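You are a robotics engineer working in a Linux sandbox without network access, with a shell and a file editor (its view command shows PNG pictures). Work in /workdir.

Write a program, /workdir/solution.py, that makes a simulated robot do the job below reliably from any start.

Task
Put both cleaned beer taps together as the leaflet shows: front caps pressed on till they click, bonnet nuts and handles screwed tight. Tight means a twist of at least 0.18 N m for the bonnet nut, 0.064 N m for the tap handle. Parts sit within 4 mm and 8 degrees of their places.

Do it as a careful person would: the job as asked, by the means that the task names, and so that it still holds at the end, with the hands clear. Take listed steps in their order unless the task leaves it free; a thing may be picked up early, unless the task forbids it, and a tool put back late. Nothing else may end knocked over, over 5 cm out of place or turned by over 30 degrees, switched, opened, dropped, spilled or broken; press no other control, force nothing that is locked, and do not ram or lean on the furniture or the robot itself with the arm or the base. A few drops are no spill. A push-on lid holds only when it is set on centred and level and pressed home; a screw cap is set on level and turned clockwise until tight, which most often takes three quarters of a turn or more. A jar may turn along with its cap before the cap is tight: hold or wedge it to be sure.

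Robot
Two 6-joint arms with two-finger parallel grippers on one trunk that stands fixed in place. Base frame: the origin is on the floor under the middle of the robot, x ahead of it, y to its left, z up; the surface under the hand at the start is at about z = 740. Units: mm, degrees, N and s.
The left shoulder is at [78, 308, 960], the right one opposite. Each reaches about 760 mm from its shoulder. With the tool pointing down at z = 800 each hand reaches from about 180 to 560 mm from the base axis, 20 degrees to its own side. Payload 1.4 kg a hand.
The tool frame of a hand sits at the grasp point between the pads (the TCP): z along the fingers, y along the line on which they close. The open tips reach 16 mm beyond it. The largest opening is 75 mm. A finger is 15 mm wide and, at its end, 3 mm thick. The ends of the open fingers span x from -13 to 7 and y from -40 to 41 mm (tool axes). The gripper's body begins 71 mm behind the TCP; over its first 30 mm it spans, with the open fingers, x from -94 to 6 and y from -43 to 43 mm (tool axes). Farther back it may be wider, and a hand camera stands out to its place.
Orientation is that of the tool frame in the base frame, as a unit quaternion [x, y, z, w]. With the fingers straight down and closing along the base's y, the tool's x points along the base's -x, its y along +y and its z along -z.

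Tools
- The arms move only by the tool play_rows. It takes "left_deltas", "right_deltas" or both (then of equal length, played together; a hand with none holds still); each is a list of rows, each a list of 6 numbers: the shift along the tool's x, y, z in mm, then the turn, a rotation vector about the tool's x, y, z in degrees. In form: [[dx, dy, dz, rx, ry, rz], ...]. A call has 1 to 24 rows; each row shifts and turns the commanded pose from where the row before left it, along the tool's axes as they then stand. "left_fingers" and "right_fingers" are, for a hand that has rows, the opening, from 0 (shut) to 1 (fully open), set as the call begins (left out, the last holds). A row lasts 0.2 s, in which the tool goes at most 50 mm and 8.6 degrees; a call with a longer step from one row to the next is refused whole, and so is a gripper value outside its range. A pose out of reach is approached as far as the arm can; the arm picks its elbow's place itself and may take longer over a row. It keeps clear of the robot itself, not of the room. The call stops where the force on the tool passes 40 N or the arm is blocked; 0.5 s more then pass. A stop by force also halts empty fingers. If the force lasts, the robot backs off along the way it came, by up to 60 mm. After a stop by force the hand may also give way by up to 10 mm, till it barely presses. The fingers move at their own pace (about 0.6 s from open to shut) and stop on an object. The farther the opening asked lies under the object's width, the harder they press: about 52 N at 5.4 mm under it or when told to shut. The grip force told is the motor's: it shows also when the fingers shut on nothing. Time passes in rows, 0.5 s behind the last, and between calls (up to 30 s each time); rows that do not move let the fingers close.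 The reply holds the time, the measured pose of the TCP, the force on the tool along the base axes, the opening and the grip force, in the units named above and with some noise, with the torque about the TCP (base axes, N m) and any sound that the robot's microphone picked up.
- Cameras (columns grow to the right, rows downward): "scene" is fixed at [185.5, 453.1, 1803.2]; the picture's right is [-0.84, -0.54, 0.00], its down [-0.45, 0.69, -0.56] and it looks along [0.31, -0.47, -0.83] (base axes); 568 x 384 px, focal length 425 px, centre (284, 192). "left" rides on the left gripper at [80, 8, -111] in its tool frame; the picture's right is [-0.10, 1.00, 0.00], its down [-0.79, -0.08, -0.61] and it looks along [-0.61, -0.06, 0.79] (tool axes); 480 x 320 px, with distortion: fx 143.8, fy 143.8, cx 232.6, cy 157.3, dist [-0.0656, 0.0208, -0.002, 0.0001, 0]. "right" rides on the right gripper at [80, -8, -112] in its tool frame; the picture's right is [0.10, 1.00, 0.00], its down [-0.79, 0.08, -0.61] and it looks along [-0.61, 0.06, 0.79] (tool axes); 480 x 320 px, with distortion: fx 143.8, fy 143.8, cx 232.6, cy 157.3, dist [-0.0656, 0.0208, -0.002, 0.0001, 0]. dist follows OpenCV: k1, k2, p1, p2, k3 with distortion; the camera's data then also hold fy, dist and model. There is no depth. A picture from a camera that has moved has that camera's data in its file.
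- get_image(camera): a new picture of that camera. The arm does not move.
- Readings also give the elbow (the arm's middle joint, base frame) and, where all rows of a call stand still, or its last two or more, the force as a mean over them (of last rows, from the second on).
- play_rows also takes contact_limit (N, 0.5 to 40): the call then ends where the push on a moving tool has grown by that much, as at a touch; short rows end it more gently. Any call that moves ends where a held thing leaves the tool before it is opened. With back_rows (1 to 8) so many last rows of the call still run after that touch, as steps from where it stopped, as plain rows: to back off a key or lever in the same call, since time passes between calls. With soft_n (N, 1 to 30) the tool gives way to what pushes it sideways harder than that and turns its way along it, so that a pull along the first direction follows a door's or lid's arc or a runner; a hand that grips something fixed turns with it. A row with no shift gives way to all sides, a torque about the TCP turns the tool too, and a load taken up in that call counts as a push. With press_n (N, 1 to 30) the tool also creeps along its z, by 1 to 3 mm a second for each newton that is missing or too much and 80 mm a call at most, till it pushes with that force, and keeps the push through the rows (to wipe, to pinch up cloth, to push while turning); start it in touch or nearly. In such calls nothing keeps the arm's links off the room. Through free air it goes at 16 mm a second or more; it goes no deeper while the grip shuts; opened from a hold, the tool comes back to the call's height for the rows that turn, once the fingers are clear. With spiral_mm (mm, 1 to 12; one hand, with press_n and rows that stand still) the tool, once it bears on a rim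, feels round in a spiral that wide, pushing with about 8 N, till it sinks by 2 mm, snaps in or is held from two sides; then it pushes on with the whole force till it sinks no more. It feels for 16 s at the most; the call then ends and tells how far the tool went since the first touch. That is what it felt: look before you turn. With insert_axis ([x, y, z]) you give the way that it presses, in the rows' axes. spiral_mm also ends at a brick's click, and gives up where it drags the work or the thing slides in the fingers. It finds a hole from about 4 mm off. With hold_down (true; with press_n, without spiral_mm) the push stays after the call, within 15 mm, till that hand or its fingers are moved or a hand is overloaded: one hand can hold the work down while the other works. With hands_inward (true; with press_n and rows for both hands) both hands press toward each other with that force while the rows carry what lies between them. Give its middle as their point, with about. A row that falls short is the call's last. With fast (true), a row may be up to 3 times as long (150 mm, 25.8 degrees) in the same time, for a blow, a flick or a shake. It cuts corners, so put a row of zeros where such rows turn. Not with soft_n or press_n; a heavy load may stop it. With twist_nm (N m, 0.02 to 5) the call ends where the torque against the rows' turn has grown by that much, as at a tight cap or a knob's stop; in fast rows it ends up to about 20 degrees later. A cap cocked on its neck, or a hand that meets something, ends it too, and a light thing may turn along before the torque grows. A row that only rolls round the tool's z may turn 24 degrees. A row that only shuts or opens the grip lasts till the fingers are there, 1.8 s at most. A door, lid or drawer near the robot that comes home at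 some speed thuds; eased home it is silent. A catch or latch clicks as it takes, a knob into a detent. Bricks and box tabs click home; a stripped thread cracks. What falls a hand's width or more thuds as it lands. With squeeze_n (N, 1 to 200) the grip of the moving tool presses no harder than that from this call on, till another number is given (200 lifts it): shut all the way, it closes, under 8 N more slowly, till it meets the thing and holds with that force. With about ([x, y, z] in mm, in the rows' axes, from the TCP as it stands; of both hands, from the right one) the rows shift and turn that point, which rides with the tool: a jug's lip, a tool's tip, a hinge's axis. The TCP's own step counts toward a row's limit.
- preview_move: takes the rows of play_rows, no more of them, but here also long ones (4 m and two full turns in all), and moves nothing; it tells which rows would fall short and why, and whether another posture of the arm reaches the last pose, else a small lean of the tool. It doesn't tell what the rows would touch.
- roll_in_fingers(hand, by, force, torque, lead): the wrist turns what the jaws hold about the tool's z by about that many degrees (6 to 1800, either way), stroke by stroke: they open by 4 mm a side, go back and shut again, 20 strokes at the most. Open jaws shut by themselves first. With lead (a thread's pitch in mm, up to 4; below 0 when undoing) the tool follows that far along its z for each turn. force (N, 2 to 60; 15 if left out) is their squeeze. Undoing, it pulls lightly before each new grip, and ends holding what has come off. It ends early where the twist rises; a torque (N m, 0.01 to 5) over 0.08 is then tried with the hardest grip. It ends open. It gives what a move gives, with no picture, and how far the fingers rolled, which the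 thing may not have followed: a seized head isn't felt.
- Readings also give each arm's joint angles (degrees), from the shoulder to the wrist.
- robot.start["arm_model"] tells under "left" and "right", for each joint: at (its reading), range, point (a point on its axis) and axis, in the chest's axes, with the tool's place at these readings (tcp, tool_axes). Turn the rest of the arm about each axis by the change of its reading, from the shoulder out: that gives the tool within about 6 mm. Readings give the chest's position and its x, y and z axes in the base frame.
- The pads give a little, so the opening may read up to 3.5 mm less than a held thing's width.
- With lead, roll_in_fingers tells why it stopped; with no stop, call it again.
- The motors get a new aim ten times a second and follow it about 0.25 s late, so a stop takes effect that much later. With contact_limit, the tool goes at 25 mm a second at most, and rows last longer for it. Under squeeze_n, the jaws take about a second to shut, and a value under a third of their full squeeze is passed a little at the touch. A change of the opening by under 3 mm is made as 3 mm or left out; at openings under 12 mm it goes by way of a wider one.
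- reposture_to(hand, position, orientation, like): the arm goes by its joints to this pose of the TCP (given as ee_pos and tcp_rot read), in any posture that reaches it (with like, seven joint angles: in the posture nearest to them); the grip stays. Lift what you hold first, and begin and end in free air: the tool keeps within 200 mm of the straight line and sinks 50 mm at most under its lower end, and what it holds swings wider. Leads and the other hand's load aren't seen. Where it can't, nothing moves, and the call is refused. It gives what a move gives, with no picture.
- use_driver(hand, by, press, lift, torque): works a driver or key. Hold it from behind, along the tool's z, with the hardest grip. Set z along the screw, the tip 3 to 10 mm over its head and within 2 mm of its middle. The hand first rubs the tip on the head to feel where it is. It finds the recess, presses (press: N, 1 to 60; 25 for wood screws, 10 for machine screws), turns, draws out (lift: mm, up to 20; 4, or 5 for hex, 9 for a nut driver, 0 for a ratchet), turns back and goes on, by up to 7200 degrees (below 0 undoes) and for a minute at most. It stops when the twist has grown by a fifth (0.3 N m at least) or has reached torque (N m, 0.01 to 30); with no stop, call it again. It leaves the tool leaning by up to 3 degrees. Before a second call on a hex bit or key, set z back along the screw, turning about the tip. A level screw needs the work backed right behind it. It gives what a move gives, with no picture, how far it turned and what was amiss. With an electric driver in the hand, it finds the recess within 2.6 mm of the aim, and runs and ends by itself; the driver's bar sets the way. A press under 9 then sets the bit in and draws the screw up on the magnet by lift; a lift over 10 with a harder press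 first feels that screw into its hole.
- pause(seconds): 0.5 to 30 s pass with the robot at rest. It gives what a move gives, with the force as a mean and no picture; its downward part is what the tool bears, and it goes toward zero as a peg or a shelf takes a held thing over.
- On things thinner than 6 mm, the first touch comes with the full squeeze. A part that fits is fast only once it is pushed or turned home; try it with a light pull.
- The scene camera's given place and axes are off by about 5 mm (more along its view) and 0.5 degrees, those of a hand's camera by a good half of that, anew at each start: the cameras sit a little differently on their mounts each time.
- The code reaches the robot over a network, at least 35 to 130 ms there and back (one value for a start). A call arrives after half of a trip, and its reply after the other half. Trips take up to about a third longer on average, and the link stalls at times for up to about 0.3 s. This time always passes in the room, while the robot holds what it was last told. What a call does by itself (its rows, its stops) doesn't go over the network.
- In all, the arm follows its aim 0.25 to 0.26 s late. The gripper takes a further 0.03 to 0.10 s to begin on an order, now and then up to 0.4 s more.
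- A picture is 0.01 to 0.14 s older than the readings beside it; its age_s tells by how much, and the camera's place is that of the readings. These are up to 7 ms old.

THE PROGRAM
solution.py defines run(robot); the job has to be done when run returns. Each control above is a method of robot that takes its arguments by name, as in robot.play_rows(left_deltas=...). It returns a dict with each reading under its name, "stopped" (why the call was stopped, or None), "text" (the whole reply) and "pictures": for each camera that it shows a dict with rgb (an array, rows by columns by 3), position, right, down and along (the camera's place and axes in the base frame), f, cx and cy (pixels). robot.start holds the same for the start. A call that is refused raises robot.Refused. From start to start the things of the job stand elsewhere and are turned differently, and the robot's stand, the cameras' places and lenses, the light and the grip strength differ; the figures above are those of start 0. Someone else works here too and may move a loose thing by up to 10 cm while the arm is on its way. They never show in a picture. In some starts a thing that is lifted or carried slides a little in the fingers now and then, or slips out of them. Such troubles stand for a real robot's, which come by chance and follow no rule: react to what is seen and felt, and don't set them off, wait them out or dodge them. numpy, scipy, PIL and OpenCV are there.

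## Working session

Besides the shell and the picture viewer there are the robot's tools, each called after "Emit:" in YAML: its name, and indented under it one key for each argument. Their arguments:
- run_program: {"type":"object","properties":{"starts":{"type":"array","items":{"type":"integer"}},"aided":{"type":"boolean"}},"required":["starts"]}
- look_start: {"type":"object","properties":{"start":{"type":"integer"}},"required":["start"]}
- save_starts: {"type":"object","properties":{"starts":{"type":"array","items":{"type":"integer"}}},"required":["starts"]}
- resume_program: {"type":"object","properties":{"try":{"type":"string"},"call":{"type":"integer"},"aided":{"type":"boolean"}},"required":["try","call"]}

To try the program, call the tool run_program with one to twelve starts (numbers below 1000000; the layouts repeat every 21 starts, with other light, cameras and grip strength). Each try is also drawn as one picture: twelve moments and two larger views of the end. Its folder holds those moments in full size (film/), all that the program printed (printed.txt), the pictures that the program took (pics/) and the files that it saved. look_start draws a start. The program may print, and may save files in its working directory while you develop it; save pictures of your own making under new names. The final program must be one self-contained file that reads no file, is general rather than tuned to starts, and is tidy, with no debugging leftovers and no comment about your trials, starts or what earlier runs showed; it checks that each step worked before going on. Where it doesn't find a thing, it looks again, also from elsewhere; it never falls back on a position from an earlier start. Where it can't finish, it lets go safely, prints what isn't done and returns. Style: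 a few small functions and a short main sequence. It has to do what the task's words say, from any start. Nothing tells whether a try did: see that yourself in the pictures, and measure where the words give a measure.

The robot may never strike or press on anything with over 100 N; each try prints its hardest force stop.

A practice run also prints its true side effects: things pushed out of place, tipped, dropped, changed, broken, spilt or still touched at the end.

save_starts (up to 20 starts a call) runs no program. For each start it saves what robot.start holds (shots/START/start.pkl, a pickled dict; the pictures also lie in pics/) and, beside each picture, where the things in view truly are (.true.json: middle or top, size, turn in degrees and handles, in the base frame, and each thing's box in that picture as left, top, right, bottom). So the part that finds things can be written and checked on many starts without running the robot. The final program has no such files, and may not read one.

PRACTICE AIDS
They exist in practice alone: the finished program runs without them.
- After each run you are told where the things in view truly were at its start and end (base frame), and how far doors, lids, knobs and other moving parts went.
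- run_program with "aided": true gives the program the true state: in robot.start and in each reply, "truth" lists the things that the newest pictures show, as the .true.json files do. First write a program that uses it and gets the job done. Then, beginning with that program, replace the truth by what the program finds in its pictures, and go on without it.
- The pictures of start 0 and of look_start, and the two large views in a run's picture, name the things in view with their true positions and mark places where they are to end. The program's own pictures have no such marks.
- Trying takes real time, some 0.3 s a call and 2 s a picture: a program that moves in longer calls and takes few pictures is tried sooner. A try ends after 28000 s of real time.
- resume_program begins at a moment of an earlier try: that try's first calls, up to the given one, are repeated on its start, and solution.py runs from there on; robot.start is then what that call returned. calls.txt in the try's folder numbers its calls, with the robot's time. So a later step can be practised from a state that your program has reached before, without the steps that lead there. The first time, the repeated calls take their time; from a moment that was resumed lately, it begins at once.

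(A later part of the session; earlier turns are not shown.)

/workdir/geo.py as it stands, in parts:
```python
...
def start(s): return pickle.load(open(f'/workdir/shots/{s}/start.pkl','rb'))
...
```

```bash
cd /workdir; cat > kin.py <<'E'
import numpy as np
from scipy.spatial.transform import Rotation as Rot
def rot(v):
    return Rot.from_rotvec(v).as_matrix()
class Kin:
    def __init__(s,start,h):
        m=start['arm_model'][h];k=[0,1,3,4,5,6]
        C=np.array(start['chest axes']).T;c=np.array(start['chest position'])
        s.at=np.array(m['at'])[k];s.lim=np.array(m['range'])[k]
        s.pt=np.array(m['point'])[k]@C.T+c;a=np.array(m['axis'])[k]@C.T;s.ax=a/np.linalg.norm(a,axis=1)[:,None]
        s.p=C@m['tcp']+c;s.R=Rot.from_matrix(C@np.array(m['tool_axes']).T).as_matrix()
    def fk(s,q,full=False):
        R=np.eye(3);t=np.zeros(3);P=[];A=[]
        for Q,pt,ax in zip(rot(s.ax*np.radians(q-s.at)[:,None]),s.pt,s.ax):
            P.append(R@pt+t);A.append(R@ax)
            t=t+R@(pt-Q@pt);R=R@Q
        p=R@s.p+t
        if not full: return p,R@s.R
        A=np.array(A);P=np.array(P)
        return p,R@s.R,np.vstack([np.cross(A,p-P).T*np.pi/180,A.T]),P,A
    def ik(s,p,R,q):
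        q=np.array(q,float)
        for i in range(60):
            a,B,J=s.fk(q,True)[:3]
            e=np.r_[p-a,np.degrees(Rot.from_matrix(R@B.T).as_rotvec())]
            if abs(e).max()<1e-3: break
            W=np.array([1,1,1,4,4,4.])[:,None]
            d=np.linalg.solve((J*W).T@(J*W)+.02*np.eye(6),(J*W).T@(e*W[:,0]))
            q=np.clip(q+d*min(1,20/abs(d).max()),s.lim[:,0],s.lim[:,1])
        return q,abs(e).max()
def joints(r,h): return np.array(r[h+'_joint angles'])[[0,1,3,4,5,6]]
E
cat > t2.py <<'E'
from kin import *
import pickle
np.set_printoptions(precision=2,suppress=True,linewidth=200)
for s in (3,17):
    D=pickle.load(open(f'runs/005_start{s}/log.pkl','rb'))
    for h in('left','right'):
        K=Kin(D['start'],h)
        p,R,J,P,A=K.fk(np.array([0,0,90,90,90,0.]),True)
        print(h,p,R.ravel());print(np.c_[P,A])
        for l in [l for l in D['log'] if l['h']==h][::3]:
            q=joints(l['r'],h);p,R=K.fk(q)
            pr=np.array(l['r'][h+'_ee_pos']);Rr=Rot.from_quat(l['r'][h+'_tcp_rot']).as_matrix()
            c=l['pic'];Rc=np.array([c['right'],c['down'],c['along']]).T
            print(q,p-pr,np.degrees(Rot.from_matrix(R@Rr.T).as_rotvec()),Rr.T@(c['position']-pr),np.degrees(Rot.from_matrix(Rr.T@Rc).as_rotvec()))
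E
python3 t2.py
```

```text
left [ 281.06  300.09 1043.58] [-1.  0. -0.  0.  1. -0.  0. -0. -1.]
[[  60.1   300.1   919.      0.      0.     -1.  ]
 [  80.07  300.06  959.9    -0.      1.      0.  ]
 [  80.13  300.05 1223.96   -0.      1.      0.  ]
 [ 325.1   300.07 1283.91   -0.      1.      0.  ]
 [ 364.62  300.17 1209.83    1.      0.     -0.  ]
 [ 325.07  300.09 1174.61    0.      0.      1.  ]]
[-1.5 43.3 50.9 85.1 90.2 -2.3] [0.45 0.05 0.14] [-0.01 -0.12  0.  ] [  80.51    8.11 -111.68] [-28.44 -31.38  91.76]
[ -5.   14.4 115.2  33.8  88.9  -4.4] [ 0.35 -0.25 -0.1 ] [-0.07 -0.08 -0.04] [  80.31    8.36 -111.46] [-28.42 -31.48  91.81]
[  4.1  16.7  97.1  49.5  90.8 -54.9] [0.13 0.22 0.02] [ 0.05 -0.05 -0.05] [  80.88    7.99 -111.35] [-28.47 -31.44  91.88]
[23.1 30.7 65.9 64.3 97.8 21.3] [-0.    0.15 -0.32] [ 0.07  0.05 -0.01] [  80.22    8.02 -111.28] [-28.49 -31.41  91.82]
[27.1 17.9 97.3 46.1 99.4 24.8] [0.3  0.21 0.18] [-0.03 -0.11  0.06] [  80.51    8.09 -111.89] [-28.47 -31.47  91.74]
[ 17.3   4.8 145.6 -24.2  82.6 -22.7] [ 0.13 -0.2   0.14] [ 0.04 -0.08  0.07] [  80.27    7.7  -111.95] [-28.5  -31.33  91.78]
right [ 281.05 -299.84 1043.56] [-1.  0. -0.  0.  1.  0.  0.  0. -1.]
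[[  60.1  -299.9   919.      0.      0.      1.  ]
 [  80.12 -299.84  959.9     0.      1.      0.  ]
 [  80.03 -299.89 1223.87    0.      1.      0.  ]
 [ 325.07 -299.9  1283.93    0.      1.      0.  ]
 [ 364.6  -299.9  1209.91   -1.      0.      0.  ]
 [ 325.05 -299.9  1174.63   -0.      0.     -1.  ]]
[ 1.5 43.7 50.  85.7 89.9  0.8] [-0.03  0.37 -0.49] [ 0.   -0.02  0.01] [  80.38   -7.01 -111.62] [-30.63 -27.81  81.17]
[  4.9  14.3 115.   34.   90.8   4.3] [ 0.   -0.04 -0.09] [-0.01 -0.03 -0.1 ] [  80.04   -6.96 -111.54] [-30.55 -27.86  81.16]
[-4.3 16.4 97.4 49.4 89.1 54.7] [0.08 0.07 0.43] [ 0.04 -0.01 -0.04] [  80.93   -7.57 -111.9 ] [-30.48 -27.8   81.21]
[ 37.   34.   61.4  64.  105.3  34.7] [0.02 0.21 0.12] [0.06 0.09 0.1 ] [  80.17   -7.18 -111.55] [-30.6  -27.62  81.1 ]
[ 42.1  23.1  91.7  45.5 107.2  38.3] [0.22 0.16 0.04] [-0.05 -0.04  0.07] [  80.42   -7.11 -111.85] [-30.53 -27.81  81.07]
[ 37.4  11.2 143.  -31.  100.1 -13.6] [ 0.27 -0.06  0.15] [ 0.01  0.09 -0.09] [  79.58   -7.2  -111.84] [-30.48 -27.65  81.16]
left [ 281.2   299.96 1043.57] [-1.  0.  0.  0.  1.  0. -0.  0. -1.]
[[  60.22  299.98  918.9     0.      0.     -1.  ]
 [  80.22  299.98  959.8     0.      1.      0.  ]
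 [  80.19  299.99 1223.76    0.      1.     -0.  ]
 [ 325.25  299.84 1283.84    0.      1.     -0.  ]
 [ 364.72  299.85 1209.82    1.     -0.      0.  ]
 [ 325.21  299.93 1174.54   -0.     -0.      1.  ]]
[ 9.9 43.4 48.7 86.5 89.3  9. ] [-0.04 -0.52 -0.09] [-0.   -0.01 -0.13] [  80.77    6.97 -112.44] [-28.22 -31.16  91.57]
[ 10.3  11.  116.1  34.7  93.4  10.3] [ 0.31  0.12 -0.23] [-0.06  0.02  0.05] [  80.02    7.37 -111.61] [-28.29 -31.39  91.55]
[ 18.3  16.8  93.5  51.9  95.3 -41.6] [ 0.33 -0.53 -0.25] [-0.   -0.01 -0.09] [  79.61    7.91 -111.5 ] [-28.46 -31.45  91.66]
[ 34.3  29.8  64.2  64.5 103.9  32. ] [-0.07 -0.31  0.3 ] [ 0.03 -0.02 -0.01] [  80.04    7.35 -111.34] [-28.39 -31.35  91.63]
[ 39.4  19.   94.1  46.4 106.   35.8] [ 0.4  -0.17  0.14] [-0.11 -0.14 -0.03] [  80.18    7.43 -111.12] [-28.4  -31.49  91.5 ]
[ 33.6   5.4 145.  -28.4  97.  -15. ] [ 0.08 -0.04 -0.22] [-0.09 -0.01  0.01] [  79.96    7.46 -111.43] [-28.5 -31.4  91.6]
right [ 280.98 -300.01 1043.56] [-1.  0.  0.  0.  1. -0. -0. -0. -1.]
[[  59.98 -300.02  918.9     0.      0.      1.  ]
 [  79.92 -300.01  959.8     0.      1.      0.  ]
 [  80.01 -299.97 1223.79    0.      1.      0.  ]
 [ 324.96 -300.14 1283.84    0.      1.      0.  ]
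 [ 364.47 -300.19 1209.78   -1.      0.     -0.  ]
 [ 325.04 -300.1  1174.54    0.      0.     -1.  ]]
[-16.7  42.2  48.   87.4  89.9 -17.1] [-0.36  0.12 -0.66] [-0.03  0.08  0.04] [  80.74   -8.1  -111.51] [-30.38 -27.69  81.01]
[-19.4  10.1 116.7  35.8  84.1 -18.3] [-0.6  -0.12 -0.35] [ 0.05  0.07 -0.09] [  80.41   -8.69 -111.71] [-30.53 -27.76  80.98]
[-26.1  16.7  92.1  53.1  82.2  34.1] [ 0.22 -0.53 -0.09] [-0.04 -0.08 -0.13] [  79.66   -8.21 -111.38] [-30.62 -27.82  81.03]
[23.  25.7 69.9 65.2 98.2 21.4] [ 0.11 -0.3  -0.36] [-0.04  0.03 -0.05] [  80.32   -8.48 -111.76] [-30.48 -27.72  80.92]
[ 27.2  12.6 100.2  47.9  99.9  24.9] [-0.12  0.02 -0.6 ] [-0.13  0.07 -0.02] [  80.2    -8.18 -111.67] [-30.46 -27.73  80.92]
[ 16.9  -3.3 148.3 -19.4  82.3 -23.4] [0.08 0.26 0.16] [-0.06 -0.01  0.03] [  80.46   -8.22 -111.88] [-30.59 -27.45  80.92]
```

```bash
cd /workdir; cat > body.py <<'E'
import pickle
def tool(yaw=0, pitch=0, roll=0):
    return Rot.from_euler('ZYX', [yaw, -pitch, roll], degrees=True).as_matrix() @ np.diag([-1., 1, -1])
def pose(r, h):
    return np.array(r[h+'_ee_pos']), Rot.from_quat(r[h+'_tcp_rot']).as_matrix()
LOG=[]
class Arm:
    def __init__(s, robot, h):
        s.robot, s.h = robot, h
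        s.K=Kin(robot.start,h); s.q=joints(robot.start,h)
        s.p, s.R = s.K.fk(s.q)
    def rows(s,p,R,n=1):
        rv = Rot.from_matrix(s.R.T @ R).as_rotvec()
        n = int(max(n, np.ceil(np.linalg.norm(p - s.p) / 30), np.ceil(np.degrees(np.linalg.norm(rv)) / 8)))
        rows = [list((s.R @ rot(rv * i / n)).T @ (p - s.p) / n) + list(np.degrees(rv) / n) for i in range(n)]
        s.p,s.R=p,R
        return rows
    def toq(s,q,n=1,tag=''):
        s.q=q
        r=s.robot.play_rows(**{s.h+'_deltas':s.rows(*s.K.fk(q),n)})
        LOG.append((s.h,tag,q.copy(),{k:v for k,v in r.items() if k not in('pictures','truth')}))
def run(robot):
    for h,sg in(('left',1),('right',-1)):
        a=Arm(robot,h)
        a.toq(a.q,tag='zero')
        p,R=np.array([350.,sg*300,950]),tool(0,10)
        r=robot.reposture_to(hand=h,position=list(p),orientation=list(Rot.from_matrix(R).as_quat()))
        a.p,a.R=p,R; a.q=a.K.ik(p,R,a.q)[0]
        print(r['text'][:300])
        LOG.append((h,'repost',a.q.copy(),r))
        for p,R in(([550.,sg*150,930],tool(-sg*18,35)),([350.,sg*300,880],tool(0,30))):
            q0=a.K.ik(np.array(p),R,a.q)[0]
            a.toq(q0,tag='big');a.toq(q0,n=5,tag='wait')
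            d=0
            for st in [.3]*9+[-.3]*18+[.3]*9:
                d+=st;a.toq(q0+d*np.array([1,1,-1,1,1,1]),tag='st')
            for d in (3,0,-3,0,6,0,-6,0):
                a.toq(q0+d*np.array([1,1,-1,1,1,1]),tag='jump')
        a.toq(a.K.ik(np.array([300.,sg*400,1000]),tool(),a.q)[0])
    pickle.dump((LOG,robot.start),open('log.pkl','wb'))
E
cat kin.py body.py > solution.py
```

```text
(no output)
```

Emit:
run_program:
  starts: [3]

```text
start 3: the program ran to its end; ended at 163 s after 190 calls; force stops 0; side effects: none; picture: runs/006_start3/film.png
truly, at the start (base frame, mm): valve piston middle [372.0, 360.0, 767.0], turned -90.0 degrees; ball lever middle [445.0, 360.0, 788.0], turned -90.0 degrees; ball washer middle [539.0, 86.0, 752.0], turned 96.0 degrees; brass collar middle [621.0, 333.0, 746.0], turned -155.0 degrees; beer badge middle [517.0, 260.0, 787.0], turned -90.0 degrees; valve piston middle [375.0, -240.0, 767.0], turned -90.0 degrees; ball lever middle [445.0, -240.0, 788.0], turned -90.0 degrees; ball washer middle [416.0, -62.0, 746.0], turned -149.0 degrees; brass collar middle [332.0, -279.0, 756.0], turned -93.0 degrees; water badge middle [517.0, -340.0, 787.0], turned -90.0 degrees; front cap middle [420.0, 312.0, 763.0], turned -85.0 degrees; bonnet nut middle [410.0, 243.0, 761.0], turned -88.0 degrees; tap handle middle [499.0, 315.0, 761.0], turned -97.0 degrees; front cap middle [377.0, -326.0, 763.0], turned -60.0 degrees; bonnet nut middle [465.0, -291.0, 761.0], turned -127.0 degrees; tap handle middle [517.0, -240.0, 797.0], turned -90.0 degrees
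truly, at the end (base frame, mm): valve piston middle [372.0, 360.0, 767.0], turned -90.0 degrees; ball lever middle [445.0, 360.0, 788.0], turned -90.0 degrees; ball washer middle [539.0, 86.0, 752.0], turned 96.0 degrees; brass collar middle [621.0, 333.0, 746.0], turned -155.0 degrees; beer badge middle [517.0, 260.0, 787.0], turned -90.0 degrees; valve piston middle [375.0, -240.0, 767.0], turned -90.0 degrees; ball lever middle [445.0, -240.0, 788.0], turned -90.0 degrees; ball washer middle [416.0, -62.0, 746.0], turned -149.0 degrees; brass collar middle [332.0, -279.0, 756.0], turned -93.0 degrees; water badge middle [517.0, -340.0, 787.0], turned -90.0 degrees; front cap middle [420.0, 312.0, 763.0], turned -85.0 degrees; bonnet nut middle [410.0, 243.0, 761.0], turned -88.0 degrees; tap handle middle [499.0, 315.0, 761.0], turned -97.0 degrees; front cap middle [377.0, -326.0, 763.0], turned -60.0 degrees; bonnet nut middle [465.0, -291.0, 761.0], turned -127.0 degrees; tap handle middle [517.0, -240.0, 797.0], turned -90.0 degrees
time_s: 1.9
left_ee_pos: [343.4, 299.3, 947.9]
left_tcp_rot: [-0.023, 0.998, 0.001, 0.063]
left_ft_force: [3.9, -0.1, 1.9]
left_wrist_torque: [0.01, 0.05, 0.04]
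left_gripper_width: 75.0
left_finger_force: 0.0
left_joint angles: [0.0, 5.7, 0.0, 105.0, 62.0, 90.3, 2.5]
left_elbow: [106.0, 300.0, 1223.
time_s: 83.5
left_ee_pos: [299.2, 395.6, 999.3]
left_tcp_rot: [-0.003, 1.0, -0.003, 0.004]
left_ft_force: [-3.9, -1.8, -2.7]
left_wrist_torque: [-0.06, -0.04, 0.04]
left_gripper_width: 75.0
left_finger_force: 0.1
left_joint angles: [-19.0, 5.7, 0.0, 94.2, 79.8, 89.4, -18.7]
left_elbow: [104.0, 315.0
```

```bash
cd /workdir; cat > t3.py <<'E'
from kin import *
import pickle
np.set_printoptions(precision=2,suppress=True,linewidth=200)
LOG,st=pickle.load(open('runs/006_start3/log.pkl','rb'))
h='left';K=Kin(st,h)
L=[l for l in LOG if l[0]==h]
for i,(_,tag,qc,r) in enumerate(L[:49]):
    q=joints(r,h);J=K.fk(q,True)[2]
    tau=J[:3].T@r[h+'_ft_force']*180/np.pi/1000+J[3:].T@r[h+'_wrist_torque']
    print(tag[:4],(qc-L[2][2]),'q',q-L[2][2],'e',qc-q,'tau',tau)
for h in('left','right'):
  K=Kin(st,h);L=[l for l in LOG if l[0]==h and l[1] in('st','jump')]
  for part in (L[:44],L[44:]):
    E=np.array([l[2]-joints(l[3],h) for l in part]);T=[]
    for l in part:
        J=K.fk(joints(l[3],h),True)[2];T.append(J[:3].T@l[3][h+'_ft_force']*180/np.pi/1000+J[3:].T@l[3][h+'_wrist_torque'])
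    T=np.array(T)
    print(h,np.array([np.polyfit(np.radians(E[:,j]),T[:,j],1) for j in range(6)]).T.ravel(),E.min(0),E.max(0))
E
python3 t3.py
```

```text
zero [ 12.39 -19.31   4.1   50.01   0.63  29.49] q [ 12.39 -19.31   4.1   50.01   0.63  29.49] e [0. 0. 0. 0. 0. 0.] tau [ 0.18  0.13  0.02 -0.09 -0.13  0.02]
repo [-16.89 -27.56  26.96  25.6    0.63   0.91] q [-16.91 -26.41  26.2   27.91   0.93   3.39] e [ 0.02 -1.15  0.76 -2.31 -0.3  -2.48] tau [-0.02 -0.5  -1.47 -0.88 -0.    0.05]
big [0. 0. 0. 0. 0. 0.] q [-0.11 -0.91  0.8   1.31  0.53  0.79] e [ 0.11  0.91 -0.8  -1.31 -0.53 -0.79] tau [0.06 0.8  1.95 1.5  0.04 0.05]
wait [0. 0. 0. 0. 0. 0.] q [-0.11 -0.91  0.5   1.21  0.53  0.69] e [ 0.11  0.91 -0.5  -1.21 -0.53 -0.69] tau [-0.15  0.61  1.83  1.46  0.08  0.02]
st [ 0.3  0.3 -0.3  0.3  0.3  0.3] q [-0.01 -0.91  0.5   1.11  0.53  0.69] e [ 0.31  1.21 -0.8  -0.81 -0.23 -0.39] tau [-0.24  0.4   1.2   0.99  0.09  0.01]
st [ 0.6  0.6 -0.6  0.6  0.6  0.6] q [ 0.39 -0.41  0.1   1.11  0.63  0.69] e [ 0.21  1.01 -0.7  -0.51 -0.03 -0.09] tau [-0.02  0.82  2.04  1.52  0.   -0.01]
st [ 0.9  0.9 -0.9  0.9  0.9  0.9] q [ 0.59 -0.41  0.1   1.11  0.63  0.79] e [ 0.31  1.31 -1.   -0.21  0.27  0.11] tau [-0.23  0.21  1.12  0.97  0.06 -0.02]
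st [ 1.2  1.2 -1.2  1.2  1.2  1.2] q [ 0.89 -0.11 -0.1   1.11  0.73  0.79] e [ 0.31  1.31 -1.1   0.09  0.47  0.41] tau [-0.43  0.97  2.17  1.57  0.11 -0.05]
st [ 1.5  1.5 -1.5  1.5  1.5  1.5] q [ 1.19  0.19 -0.4   1.11  0.83  0.99] e [ 0.31  1.31 -1.1   0.39  0.67  0.51] tau [ 0.28  0.65  1.96  1.51 -0.12 -0.02]
st [ 1.8  1.8 -1.8  1.8  1.8  1.8] q [ 1.49  0.49 -0.8   1.11  1.13  1.09] e [ 0.31  1.31 -1.    0.69  0.67  0.71] tau [-0.16  0.65  2.16  1.68  0.05 -0.07]
st [ 2.1  2.1 -2.1  2.1  2.1  2.1] q [ 1.69  0.69 -0.9   1.11  1.23  1.29] e [ 0.41  1.41 -1.2   0.99  0.87  0.81] tau [ 0.07  0.73  1.98  1.48 -0.07 -0.01]
st [ 2.4  2.4 -2.4  2.4  2.4  2.4] q [ 2.29  1.29 -1.5   1.51  1.83  1.79] e [ 0.11  1.11 -0.9   0.89  0.57  0.61] tau [-0.28  1.4   2.66  1.83  0.06 -0.07]
st [ 2.7  2.7 -2.7  2.7  2.7  2.7] q [ 2.49  1.29 -1.5   1.61  2.03  2.09] e [ 0.21  1.41 -1.2   1.09  0.67  0.61] tau [-0.32  0.56  1.86  1.46  0.07 -0.08]
st [ 2.4  2.4 -2.4  2.4  2.4  2.4] q [ 2.39  1.59 -2.1   2.31  2.03  2.09] e [ 0.01  0.81 -0.3   0.09  0.37  0.31] tau [-0.28  0.01  0.38  0.35  0.07 -0.06]
st [ 2.1  2.1 -2.1  2.1  2.1  2.1] q [ 2.19  1.59 -2.1   2.31  2.03  1.99] e [-0.09  0.51  0.   -0.21  0.07  0.11] tau [ 0.16 -0.05  0.27  0.28 -0.07 -0.02]
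st [ 1.8  1.8 -1.8  1.8  1.8  1.8] q [ 1.99  1.59 -2.1   2.21  1.93  1.99] e [-0.19  0.21  0.3  -0.41 -0.13 -0.19] tau [ 0.07 -0.72 -0.58 -0.2  -0.01  0.03]
st [ 1.5  1.5 -1.5  1.5  1.5  1.5] q [ 1.79  1.59 -2.    2.21  1.93  1.89] e [-0.29 -0.09  0.5  -0.71 -0.43 -0.39] tau [ 0.17 -0.3  -0.25 -0.1  -0.07  0.1 ]
st [ 1.2  1.2 -1.2  1.2  1.2  1.2] q [ 1.39  1.59 -2.    2.21  1.83  1.69] e [-0.19 -0.39  0.8  -1.01 -0.63 -0.49] tau [-0.24 -0.23 -0.65 -0.49  0.08  0.02]
st [ 0.9  0.9 -0.9  0.9  0.9  0.9] q [ 1.09  1.49 -1.7   1.91  1.63  1.59] e [-0.19 -0.59  0.8  -1.01 -0.73 -0.69] tau [ 0.09 -0.88 -1.54 -1.02 -0.05  0.08]
st [ 0.6  0.6 -0.6  0.6  0.6  0.6] q [ 0.89  1.49 -1.6   1.71  1.43  1.39] e [-0.29 -0.89  1.   -1.11 -0.83 -0.79] tau [ 0.25 -0.15 -0.94 -0.78 -0.09  0.04]
st [ 0.3  0.3 -0.3  0.3  0.3  0.3] q [ 0.49  1.49 -1.6   1.71  0.93  0.89] e [-0.19 -1.19  1.3  -1.41 -0.63 -0.59] tau [ 0.18 -0.39 -0.99 -0.71 -0.06  0.02]
st [ 0.  0.  0.  0.  0. -0.] q [ 0.29  1.49 -0.7   0.91  0.83  0.69] e [-0.29 -1.49  0.7  -0.91 -0.83 -0.69] tau [-0.09 -0.55 -1.45 -1.06  0.05  0.03]
st [-0.3 -0.3  0.3 -0.3 -0.3 -0.3] q [-0.01  1.39 -0.    0.21  0.53  0.29] e [-0.29 -1.69  0.3  -0.51 -0.83 -0.59] tau [-0.17 -0.45 -1.85 -1.48  0.05  0.03]
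st [-0.6 -0.6  0.6 -0.6 -0.6 -0.6] q [-0.21  1.29  0.1   0.11  0.33  0.09] e [-0.39 -1.89  0.5  -0.71 -0.93 -0.69] tau [ 0.14 -0.06 -1.48 -1.32 -0.01  0.06]
st [-0.9 -0.9  0.9 -0.9 -0.9 -0.9] q [-0.81  0.79  0.2  -0.09 -0.27 -0.41] e [-0.09 -1.69  0.7  -0.81 -0.63 -0.49] tau [ 0.03 -0.42 -2.06 -1.69 -0.02  0.06]
st [-1.2 -1.2  1.2 -1.2 -1.2 -1.2] q [-0.81  0.79  0.2  -0.19 -0.47 -0.61] e [-0.39 -1.99  1.   -1.01 -0.73 -0.59] tau [ 0.48 -0.06 -1.4  -1.24 -0.14  0.05]
st [-1.5 -1.5  1.5 -1.5 -1.5 -1.5] q [-1.21  0.69  0.2  -0.19 -0.77 -0.71] e [-0.29 -2.19  1.3  -1.31 -0.73 -0.79] tau [ 0.06 -0.26 -1.81 -1.51  0.03  0.03]
st [-1.8 -1.8  1.8 -1.8 -1.8 -1.8] q [-1.51 -0.21  1.4  -1.19 -1.07 -1.31] e [-0.29 -1.59  0.4  -0.61 -0.73 -0.49] tau [ 0.06 -0.48 -1.39 -1.02  0.02  0.06]
st [-2.1 -2.1  2.1 -2.1 -2.1 -2.1] q [-1.71 -0.21  1.4  -1.19 -1.17 -1.41] e [-0.39 -1.89  0.7  -0.91 -0.93 -0.69] tau [-0.17 -0.15 -1.12 -0.94  0.08  0.04]
st [-2.4 -2.4  2.4 -2.4 -2.4 -2.4] q [-2.21 -0.61  1.5  -1.39 -1.87 -1.71] e [-0.19 -1.79  0.9  -1.01 -0.53 -0.69] tau [ 0.46 -0.8  -2.15 -1.59 -0.12  0.09]
st [-2.7 -2.7  2.7 -2.7 -2.7 -2.7] q [-2.51 -0.71  1.6  -1.59 -2.17 -2.01] e [-0.19 -1.99  1.1  -1.11 -0.53 -0.69] tau [-0.37 -0.23 -1.3  -1.05  0.16 -0.  ]
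st [-2.4 -2.4  2.4 -2.4 -2.4 -2.4] q [-2.41 -0.71  1.6  -1.59 -2.27 -2.11] e [ 0.01 -1.69  0.8  -0.81 -0.13 -0.29] tau [ 0.16 -0.63 -1.94 -1.47 -0.01  0.04]
st [-2.1 -2.1  2.1 -2.1 -2.1 -2.1] q [-2.31 -0.71  1.6  -1.59 -2.17 -2.01] e [ 0.21 -1.39  0.5  -0.51  0.07 -0.09] tau [-0.17  0.08 -0.69 -0.65  0.06  0.03]
st [-1.8 -1.8  1.8 -1.8 -1.8 -1.8] q [-2.21 -0.71  1.6  -1.59 -2.17 -2.01] e [ 0.41 -1.09  0.2  -0.21  0.37  0.21] tau [-0.03  0.36 -0.34 -0.48  0.   -0.01]
st [-1.5 -1.5  1.5 -1.5 -1.5 -1.5] q [-1.81 -0.61  1.6  -1.49 -2.07 -2.01] e [ 0.31 -0.89 -0.1  -0.01  0.57  0.51] tau [-0.21  0.77  0.7   0.28  0.07 -0.04]
st [-1.2 -1.2  1.2 -1.2 -1.2 -1.2] q [-1.41 -0.61  1.6  -1.49 -1.87 -1.81] e [ 0.21 -0.59 -0.4   0.29  0.67  0.61] tau [-0.43  0.33  0.13 -0.03  0.11 -0.08]
st [-0.9 -0.9  0.9 -0.9 -0.9 -0.9] q [-1.11 -0.61  1.6  -1.49 -1.37 -1.51] e [ 0.21 -0.29 -0.7   0.59  0.47  0.61] tau [-0.11  1.12  1.56  0.9   0.03 -0.08]
st [-0.6 -0.6  0.6 -0.6 -0.6 -0.6] q [-1.01 -0.61  1.6  -1.49 -1.17 -1.31] e [ 0.41  0.01 -1.    0.89  0.57  0.71] tau [-0.25  0.96  1.37  0.79  0.06 -0.06]
st [-0.3 -0.3  0.3 -0.3 -0.3 -0.3] q [-0.51 -0.61  1.2  -0.99 -0.97 -1.11] e [ 0.21  0.31 -0.9   0.69  0.67  0.81] tau [-0.3   0.61  1.4   0.99  0.08 -0.08]
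st [0. 0. 0. 0. 0. 0.] q [-0.31 -0.61  0.9  -0.59 -0.57 -0.61] e [ 0.31  0.61 -0.9   0.59  0.57  0.61] tau [-0.04  0.77  1.71  1.2  -0.04  0.  ]
jump [ 3.  3. -3.  3.  3.  3.] q [ 3.09  1.59 -1.8   1.91  2.23  2.19] e [-0.09  1.41 -1.2   1.09  0.77  0.81] tau [-0.29  0.85  2.26  1.68  0.09 -0.09]
jump [0. 0. 0. 0. 0. 0.] q [-0.01  1.59 -0.9   1.21  0.93  0.79] e [ 0.01 -1.59  0.9  -1.21 -0.93 -0.79] tau [-0.09 -0.71 -2.01 -1.5   0.05  0.01]
jump [-3. -3.  3. -3. -3. -3.] q [-2.81 -1.41  2.   -1.29 -1.67 -1.81] e [-0.19 -1.59  1.   -1.71 -1.33 -1.19] tau [-0.2  -0.35 -1.53 -1.22  0.04  0.05]
jump [0. 0. 0. 0. 0. 0.] q [-0.11 -1.41  2.   -1.59 -0.77 -0.61] e [ 0.11  1.41 -2.    1.59  0.77  0.61] tau [-0.24  0.8   2.13  1.55  0.06 -0.06]
jump [ 6.  6. -6.  6.  6.  6.] q [ 6.19  4.39 -3.7   4.01  4.63  5.09] e [-0.19  1.61 -2.3   1.99  1.37  0.91] tau [ 0.3   0.67  1.92  1.5  -0.08 -0.05]
jump [0. 0. 0. 0. 0. 0.] q [-0.11  1.59 -0.9   1.61  1.43  1.19] e [ 0.11 -1.59  0.9  -1.61 -1.43 -1.19] tau [-0.26 -0.64 -1.75 -1.31  0.07  0.07]
jump [-6. -6.  6. -6. -6. -6.] q [-6.11 -5.01  5.1  -4.49 -4.47 -4.91] e [ 0.11 -0.99  0.9  -1.51 -1.53 -1.09] tau [-0.47 -0.94 -1.94 -1.27  0.13  0.03]
jump [0. 0. 0. 0. 0. 0.] q [-0.11 -1.61  1.8  -1.69 -1.57 -1.31] e [ 0.11  1.61 -1.8   1.69  1.57  1.31] tau [ 0.16  0.85  1.88  1.31 -0.05 -0.03]
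big [-16.89 -40.52  59.47 -13.95   0.64   0.91] q [-16.81 -39.01  58.3  -12.79   0.93   1.59] e [-0.08 -1.52  1.17 -1.16 -0.29 -0.68] tau [ 0.11 -0.23 -1.04 -0.69 -0.07  0.08]
left [-22.33  19.56 -85.85  60.22  -0.32  -3.67  -0.06   0.22  -0.07   0.24   0.02  -0.  ] [-0.39 -2.19 -2.3  -1.71 -1.53 -1.19] [0.41 1.61 1.3  1.99 1.57 1.31]
left [-22.17  28.04 -78.05  33.26   3.85  -4.66  -0.     0.2   -0.05  -0.04   0.01   0.  ] [-0.48 -1.52 -1.43 -2.26 -1.69 -1.48] [0.62 0.88 1.27 1.94 1.71 1.72]
right [-24.72  26.57 -93.56  70.5    1.58  -4.23   0.05   0.25  -0.11   0.24  -0.01  -0.  ] [-0.52 -1.91 -1.57 -1.62 -1.44 -1.22] [0.48 1.59 1.43 1.58 1.46 1.48]
right [-29.17  30.8  -76.77  34.88   7.06  -5.01  -0.02   0.18   0.02   0.02   0.01  -0.  ] [-0.63 -1.24 -1.23 -2.23 -1.81 -1.73] [0.77 0.86 1.37 2.07 1.69 1.67]
```

```bash
cd /workdir; cat > body.py <<'E'
import pickle,time
def tool(yaw=0, pitch=0, roll=0):
    return Rot.from_euler('ZYX', [yaw, -pitch, roll], degrees=True).as_matrix() @ np.diag([-1., 1, -1])
LOG=[]
class Arm:
    def __init__(s, robot, h):
        s.robot, s.h = robot, h
        s.K=Kin(robot.start,h); s.q=joints(robot.start,h)
        s.p, s.R = s.K.fk(s.q)
    def rows(s,p,R,n=1):
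        rv = Rot.from_matrix(s.R.T @ R).as_rotvec()
        n = int(max(n, np.ceil(np.linalg.norm(p - s.p) / 45), np.ceil(np.degrees(np.linalg.norm(rv)) / 8.5)))
        rows = [list((s.R @ rot(rv * i / n)).T @ (p - s.p) / n) + list(np.degrees(rv) / n) for i in range(n)]
        s.p,s.R=p,R
        return rows
    def path(s,Q): return sum([s.rows(*s.K.fk(q)) for q in Q],[])
def run(robot):
    A=[Arm(robot,h) for h in('left','right')]
    rng=np.random.default_rng(int(abs(A[0].q[0]*100)))
    def play(Qs,tag):
        rows=[a.path(Q) for a,Q in zip(A,Qs)];n=max(map(len,rows));rows=[r+[[0]*6]*(n-len(r)) for r in rows]
        r=robot.play_rows(left_deltas=rows[0],right_deltas=rows[1])
        for a,Q in zip(A,Qs):
            LOG.append((a.h,tag,a.q.copy(),np.array(Q),joints(r,a.h),r[a.h+'_ee_pos'],r['time_s']));a.q=joints(r,a.h)
    band=np.array([.3,1.4,1.,1.1,.7,.7])
    t=time.time()
    for p,pit in(([530.,150,930],35),([380.,300,900],30)):
        Q0=[a.K.ik(np.array(p)*[1,sg,1],tool(-sg*18*(p[1]<200),pit),a.q)[0] for a,sg in zip(A,(1,-1))]
        play([[q] for q in Q0],'big')
        for mode in (1,2,'dither'):
          for i in range(40 if mode!='dither' else 20):
            Qs=[]
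            for a,q0 in zip(A,Q0):
                if mode=='dither':
                    g=q0+rng.uniform(-.7,.7,6)
                    Qs.append([g+(band*k+0)*(-1)**j*np.array([2,1,-1,1,1,1]) for j,k in enumerate(np.linspace(1.8,.6,9))]+[g])
                    continue
                sg=np.where(rng.normal(0,.7,6)+q0-a.q>0,1,-1)
                amp=(band*rng.uniform(.6,1.6,6)+rng.uniform(0,.8,6))*sg*(rng.random(6)<.8)
                Qs.append([a.q+amp]*mode+[a.q+sg*np.maximum(abs(amp)-band,0)*.7])
            play(Qs,mode)
    print(time.time()-t)
    pickle.dump((LOG,robot.start),open('log.pkl','wb'))
E
cat kin.py body.py > solution.py
```

```text
(no output)
```

Emit:
run_program:
  starts: [3,17]
  aided: true

```text
start 3: the program ran to its end; ended at 280 s after 202 calls; force stops 0; side effects: none; picture: runs/007_start3/film.png
truly, at the start (base frame, mm): valve piston middle [372.0, 360.0, 767.0], turned -90.0 degrees; ball lever middle [445.0, 360.0, 788.0], turned -90.0 degrees; ball washer middle [539.0, 86.0, 752.0], turned 96.0 degrees; brass collar middle [621.0, 333.0, 746.0], turned -155.0 degrees; beer badge middle [517.0, 260.0, 787.0], turned -90.0 degrees; valve piston middle [375.0, -240.0, 767.0], turned -90.0 degrees; ball lever middle [445.0, -240.0, 788.0], turned -90.0 degrees; ball washer middle [416.0, -62.0, 746.0], turned -149.0 degrees; brass collar middle [332.0, -279.0, 756.0], turned -93.0 degrees; water badge middle [517.0, -340.0, 787.0], turned -90.0 degrees; front cap middle [420.0, 312.0, 763.0], turned -85.0 degrees; bonnet nut middle [410.0, 243.0, 761.0], turned -88.0 degrees; tap handle middle [499.0, 315.0, 761.0], turned -97.0 degrees; front cap middle [377.0, -326.0, 763.0], turned -60.0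 degrees; bonnet nut middle [465.0, -291.0, 761.0], turned -127.0 degrees; tap handle middle [517.0, -240.0, 797.0], turned -90.0 degrees
truly, at the end (base frame, mm): valve piston middle [372.0, 360.0, 767.0], turned -90.0 degrees; ball lever middle [445.0, 360.0, 788.0], turned -90.0 degrees; ball washer middle [539.0, 86.0, 752.0], turned 96.0 degrees; brass collar middle [621.0, 333.0, 746.0], turned -155.0 degrees; beer badge middle [517.0, 260.0, 787.0], turned -90.0 degrees; valve piston middle [375.0, -240.0, 767.0], turned -90.0 degrees; ball lever middle [445.0, -240.0, 788.0], turned -90.0 degrees; ball washer middle [416.0, -62.0, 746.0], turned -149.0 degrees; brass collar middle [332.0, -279.0, 756.0], turned -93.0 degrees; water badge middle [517.0, -340.0, 787.0], turned -90.0 degrees; front cap middle [420.0, 312.0, 763.0], turned -85.0 degrees; bonnet nut middle [410.0, 243.0, 761.0], turned -88.0 degrees; tap handle middle [499.0, 315.0, 761.0], turned -97.0 degrees; front cap middle [377.0, -326.0, 763.0], turned -60.0 degrees; bonnet nut middle [465.0, -291.0, 761.0], turned -127.0 degrees; tap handle middle [517.0, -240.0, 797.0], turned -90.0 degrees
232.33319187164307

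start 17: the program ran to its end; ended at 285 s after 202 calls; force stops 0; side effects: none; picture: runs/007_start17/film.png
truly, at the start (base frame, mm): valve piston middle [425.0, 210.0, 767.0], turned -90.0 degrees; ball lever middle [495.0, 210.0, 788.0], turned -90.0 degrees; brass collar middle [441.0, -217.0, 746.0], turned -148.0 degrees; beer badge middle [567.0, 110.0, 787.0], turned -90.0 degrees; valve piston middle [425.0, -390.0, 767.0], turned -90.0 degrees; ball lever middle [495.0, -390.0, 788.0], turned -90.0 degrees; ball washer middle [450.0, -588.0, 746.0], turned 114.0 degrees; brass collar middle [475.0, -91.0, 746.0], turned 11.0 degrees; water badge middle [567.0, -490.0, 787.0], turned -90.0 degrees; front cap middle [431.0, 116.0, 763.0], turned -96.0 degrees; bonnet nut middle [495.0, 151.0, 761.0], turned -29.0 degrees; tap handle middle [567.0, 210.0, 797.0], turned -90.0 degrees; front cap middle [477.0, -504.0, 763.0], turned -74.0 degrees; bonnet nut middle [497.0, -450.0, 761.0], turned -103.0 degrees; tap handle middle [567.0, -390.0, 797.0], turned -90.0 degrees
truly, at the end (base frame, mm): valve piston middle [425.0, 210.0, 767.0], turned -90.0 degrees; ball lever middle [495.0, 210.0, 788.0], turned -90.0 degrees; ball washer middle [523.0, 102.0, 756.0], turned -31.0 degrees; brass collar middle [441.0, -217.0, 746.0], turned -148.0 degrees; beer badge middle [567.0, 110.0, 787.0], turned -90.0 degrees; valve piston middle [425.0, -390.0, 767.0], turned -90.0 degrees; ball lever middle [495.0, -390.0, 788.0], turned -90.0 degrees; ball washer middle [450.0, -588.0, 746.0], turned 114.0 degrees; brass collar middle [475.0, -91.0, 746.0], turned 11.0 degrees; water badge middle [567.0, -490.0, 787.0], turned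 -90.0 degrees; front cap middle [431.0, 116.0, 763.0], turned -96.0 degrees; bonnet nut middle [495.0, 151.0, 761.0], turned -29.0 degrees; tap handle middle [567.0, 210.0, 797.0], turned -90.0 degrees; front cap middle [477.0, -504.0, 763.0], turned -74.0 degrees; bonnet nut middle [497.0, -450.0, 761.0], turned -103.0 degrees; tap handle middle [567.0, -390.0, 797.0], turned -90.0 degrees
227.51999521255493
```

```bash
cd /workdir; cat > plot.py <<'E'
import numpy as np,cv2
def scat(series,xl,yl,title='',W=310,H=260,line=False):
    im=np.full((H,W,3),255,np.uint8)
    f=lambda x,y:(int((x-xl[0])/(xl[1]-xl[0])*(W-1)),int((yl[1]-y)/(yl[1]-yl[0])*(H-1)))
    st=lambda l:min([s for s in(.1,.2,.5,1,2,5,10,20,50,100,200,500) if (l[1]-l[0])/s<=10])
    for x in np.arange(np.ceil(xl[0]/st(xl))*st(xl),xl[1],st(xl)):
        cv2.line(im,f(x,yl[0]),f(x,yl[1]),(150,)*3 if abs(x)<1e-6 else (225,)*3);cv2.putText(im,'%g'%round(x,2),(f(x,0)[0],H-3),0,.33,(0,0,0))
    for y in np.arange(np.ceil(yl[0]/st(yl))*st(yl),yl[1],st(yl)):
        cv2.line(im,f(xl[0],y),f(xl[1],y),(150,)*3 if abs(y)<1e-6 else (225,)*3);cv2.putText(im,'%g'%round(y,2),(0,f(0,y)[1]),0,.33,(0,0,0))
    C=[(255,0,0),(0,0,255),(0,160,0),(0,150,255),(200,0,200),(150,150,0),(0,0,0),(120,120,120)]
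    for i,(x,y) in enumerate(series):
        P=[f(a,b) for a,b in zip(x,y) if np.isfinite(a+b)]
        for p in P: cv2.circle(im,p,2,C[i%8],-1)
        if line: cv2.polylines(im,[np.array(P)],False,C[i%8])
    cv2.putText(im,title,(30,12),0,.45,(0,0,0));cv2.rectangle(im,(0,0),(W-1,H-1),(0,0,0))
    return im
def grid(ims,cols,out='/workdir/pics/a.png'):
    ims=list(ims)
    while len(ims)%cols: ims.append(ims[0]*0)
    cv2.imwrite(out,np.vstack([np.hstack(ims[i:i+cols]) for i in range(0,len(ims),cols)]))
E
cat > t4.py <<'E'
from kin import *
from plot import *
import pickle
np.set_printoptions(precision=2,suppress=True,linewidth=200)
D=[pickle.load(open(f'runs/007_start{s}/log.pkl','rb')) for s in(3,17)]
ims=[]
for half in (0,1):
  for mode in(1,2):
    for j in range(6):
        S=[]
        for LOG,st in D:
            for h in('left','right'):
                L=[l for l in LOG if l[0]==h and l[1]==mode][half*40:half*40+40]
                S.append(([l[3][0][j]-l[2][j] for l in L],[l[4][j]-l[2][j] for l in L]))
        ims.append(scat(S,(-3.2,3.2),(-2.2,2.2),f'J{j+1} mode{mode} p{half}'))
grid(ims,6)
for LOG,st in D:
  for h in('left','right'):
    K=Kin(st,h)
    for half in(0,1):
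        L=[l for l in LOG if l[0]==h and l[1]=='dither'][half*20:half*20+20]
        E=np.array([l[4]-l[3][-1] for l in L]);P=np.array([l[5]-K.fk(l[3][-1])[0] for l in L])
        print(h,E.mean(0),E.std(0),P.mean(0),P.std(0))
E
python3 t4.py
```

```text
left [-0.01  0.14  0.44 -0.08  0.1  -0.05] [0.08 0.27 0.26 0.23 0.22 0.15] [-1.64  0.85 -3.47] [1.14 0.79 2.13]
left [ 0.11 -0.06  0.36  0.08  0.14  0.29] [0.08 0.13 0.22 0.17 0.2  0.17] [-2.25 -0.55 -1.61] [1.42 0.59 1.24]
right [0.08 0.45 0.14 0.03 0.16 0.1 ] [0.07 0.31 0.23 0.2  0.19 0.19] [-1.08 -0.15 -4.49] [1.16 0.82 2.37]
right [ 0.4   0.22  0.43 -0.43  0.36  0.44] [0.1  0.1  0.25 0.25 0.18 0.18] [-1.09  1.31 -2.72] [1.41 0.62 1.22]
left [ 0.07  0.39  0.32 -0.03  0.01  0.07] [0.1  0.31 0.17 0.16 0.21 0.24] [-1.78  0.02 -4.95] [0.78 1.03 2.63]
left [ 0.12  0.22  0.46 -0.29  0.15  0.17] [0.06 0.1  0.21 0.16 0.22 0.2 ] [-1.86 -0.19 -3.06] [1.21 0.6  1.08]
right [ 0.07  0.33  0.3  -0.04  0.03  0.26] [0.11 0.31 0.27 0.23 0.23 0.21] [-1.56  0.34 -4.36] [1.25 1.21 2.93]
right [0.13 0.16 0.3  0.12 0.04 0.25] [0.11 0.15 0.22 0.22 0.2  0.26] [-2.27  0.87 -2.45] [1.39 0.74 1.43]
```

View /workdir/pics/a.png

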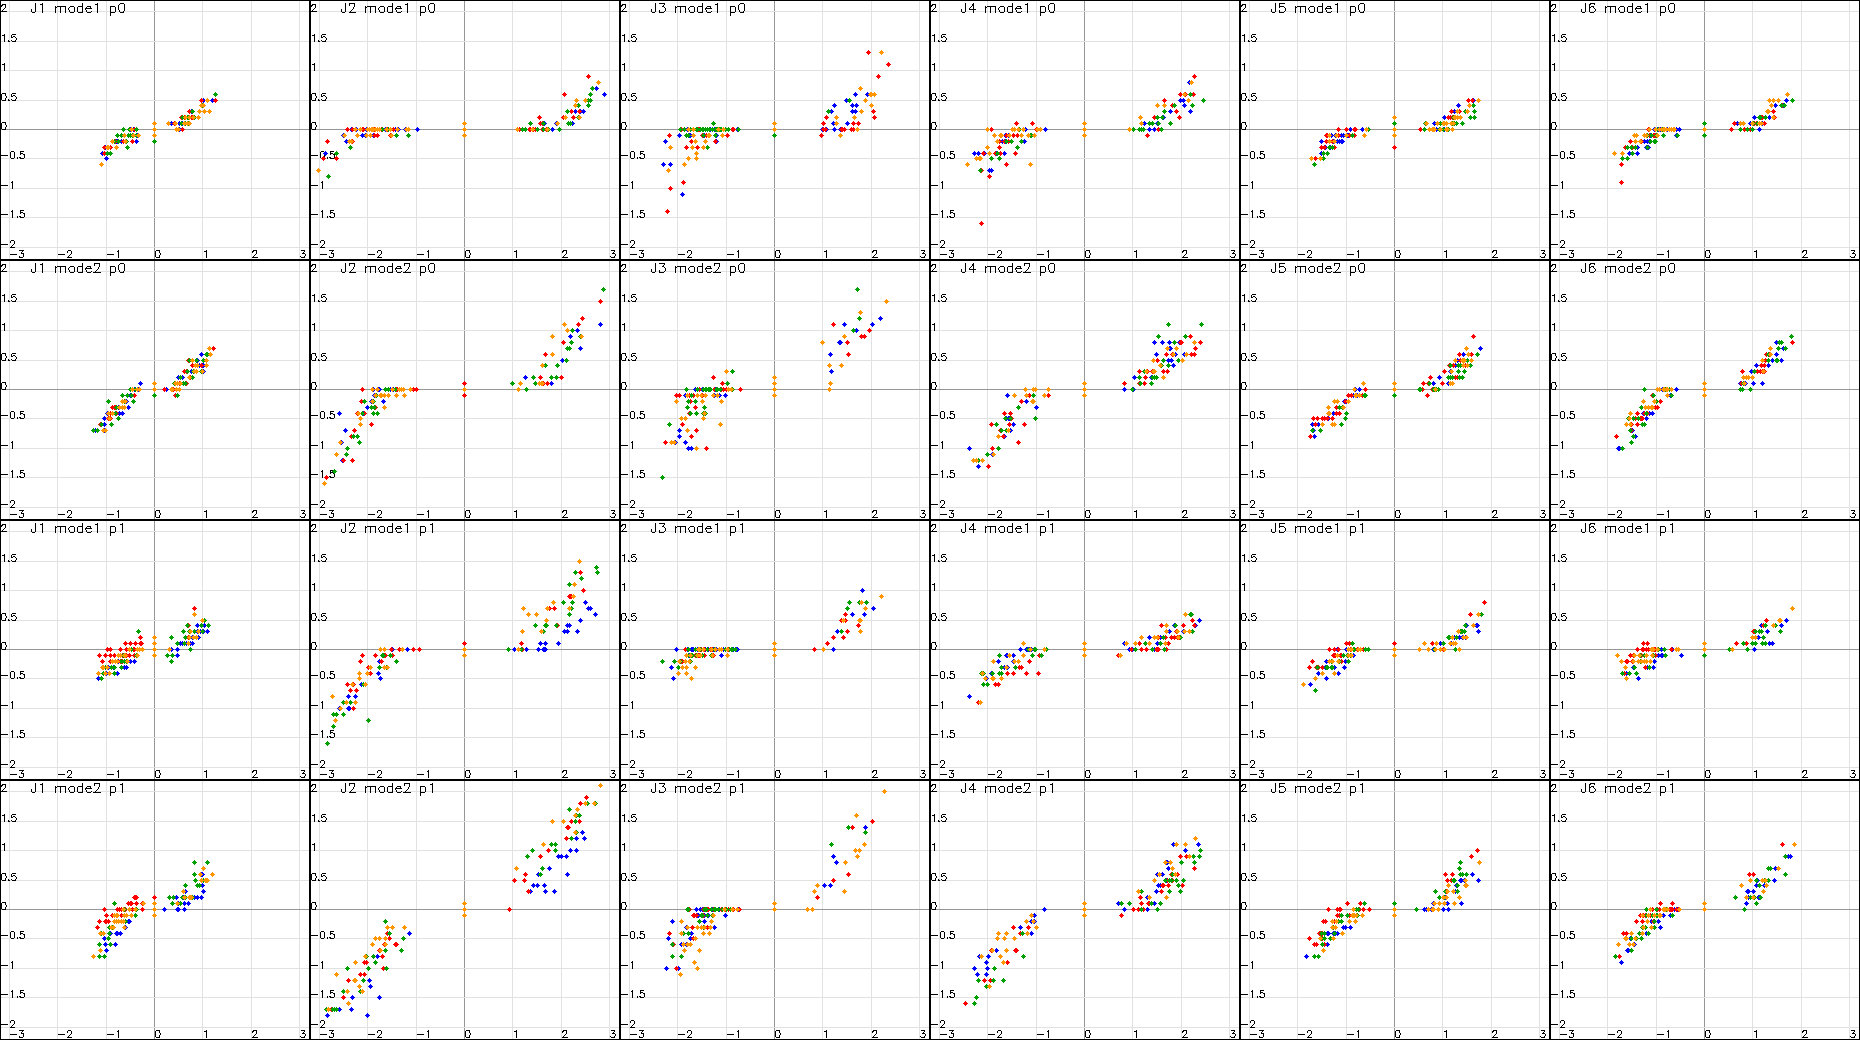

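```bash
cd /workdir; cat > t5.py <<'E'
from kin import *
import pickle
np.set_printoptions(precision=2,suppress=True,linewidth=200)
LOG,st=pickle.load(open('runs/006_start3/log.pkl','rb'))
for h in('left','right'):
  K=Kin(st,h);L=[l for l in LOG if l[0]==h and l[1] in('st','jump')]
  for part in (L[:44],L[44:]):
    E=np.radians([l[2]-joints(l[3],h) for l in part]);W=np.array([l[3][h+'_ft_force']+l[3][h+'_wrist_torque'] for l in part])
    A=np.c_[E,np.ones(len(E))];X=np.linalg.lstsq(A,W,rcond=None)[0]
    print(h,'res',(A@X-W).std(0),'off',X[-1])
    J=K.fk(joints(part[0][3],h),True)[2].copy();J[:3]*=180/np.pi/1000
    if h=='left':
        print('dW/de (rows joints)');print(X[:6]);print('J^T dW/de');print(X[:6]@J)
E
python3 t5.py
```

```text
left res [1.08 0.54 0.56 0.02 0.02 0.02] off [-0.22  0.31  0.07 -0.02  0.   -0.  ]
dW/de (rows joints)
[[  16.4    58.63    0.71   -4.34    0.14   -1.16]
 [-138.14   44.24   24.41   -1.1    -0.32   -0.67]
 [  78.77  -28.46   63.12   -2.15   -1.08   -0.69]
 [  85.93  -11.13   50.41   -2.62   -1.91   -0.29]
 [  96.84  -91.05   45.96    3.36    2.4     2.32]
 [-278.8   124.37 -150.89   -1.61   -5.55   -5.77]]
J^T dW/de
[[-29.66  -1.44  -1.04  -0.9    6.    -1.28]
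 [ -0.41  -8.56  27.53  29.35  -0.83  -0.08]
 [  2.87 -34.62 -44.87 -26.59  -2.55   0.58]
 [ -6.97 -29.43 -41.83 -26.67   0.6    0.21]
 [ 27.52 -22.32 -42.93 -27.89  -6.42   3.08]
 [-13.41  75.84 123.6   76.83   3.12  -6.43]]
left res [0.9  0.55 0.51 0.02 0.03 0.02] off [-0.01 -0.27 -0.07  0.01  0.01  0.  ]
dW/de (rows joints)
[[ 240.84    7.44  128.2    -0.02    2.18   -2.04]
 [-103.17  -45.66   37.95    1.08   -0.66   -1.61]
 [ 247.43 -120.48  117.57    2.2     3.2     1.24]
 [ 248.18  -86.16   77.13    1.34    1.37    1.48]
 [-238.41   50.82  -52.23   -3.32   -2.27   -3.36]
 [  11.59   18.17  -60.4     2.2     0.42    1.37]]
J^T dW/de
[[  -0.27  -52.38 -119.61  -63.54    0.37   -2.03]
 [  14.94   -2.44   23.35   20.3    -7.44    0.05]
 [  33.62  -49.05 -117.78  -63.32  -17.38    5.41]
 [  23.42  -39.99 -107.59  -62.18  -12.32    4.53]
 [ -11.26   31.53   95.74   57.06    3.81   -3.66]
 [  -6.66   15.83   14.75    2.42    5.6    -0.66]]
right res [0.98 0.59 0.6  0.02 0.02 0.03] off [-1.23 -0.52 -0.15  0.    0.    0.01]
right res [0.68 0.46 0.45 0.02 0.02 0.02] off [-0.34 -0.34 -0.2  -0.   -0.    0.  ]
```

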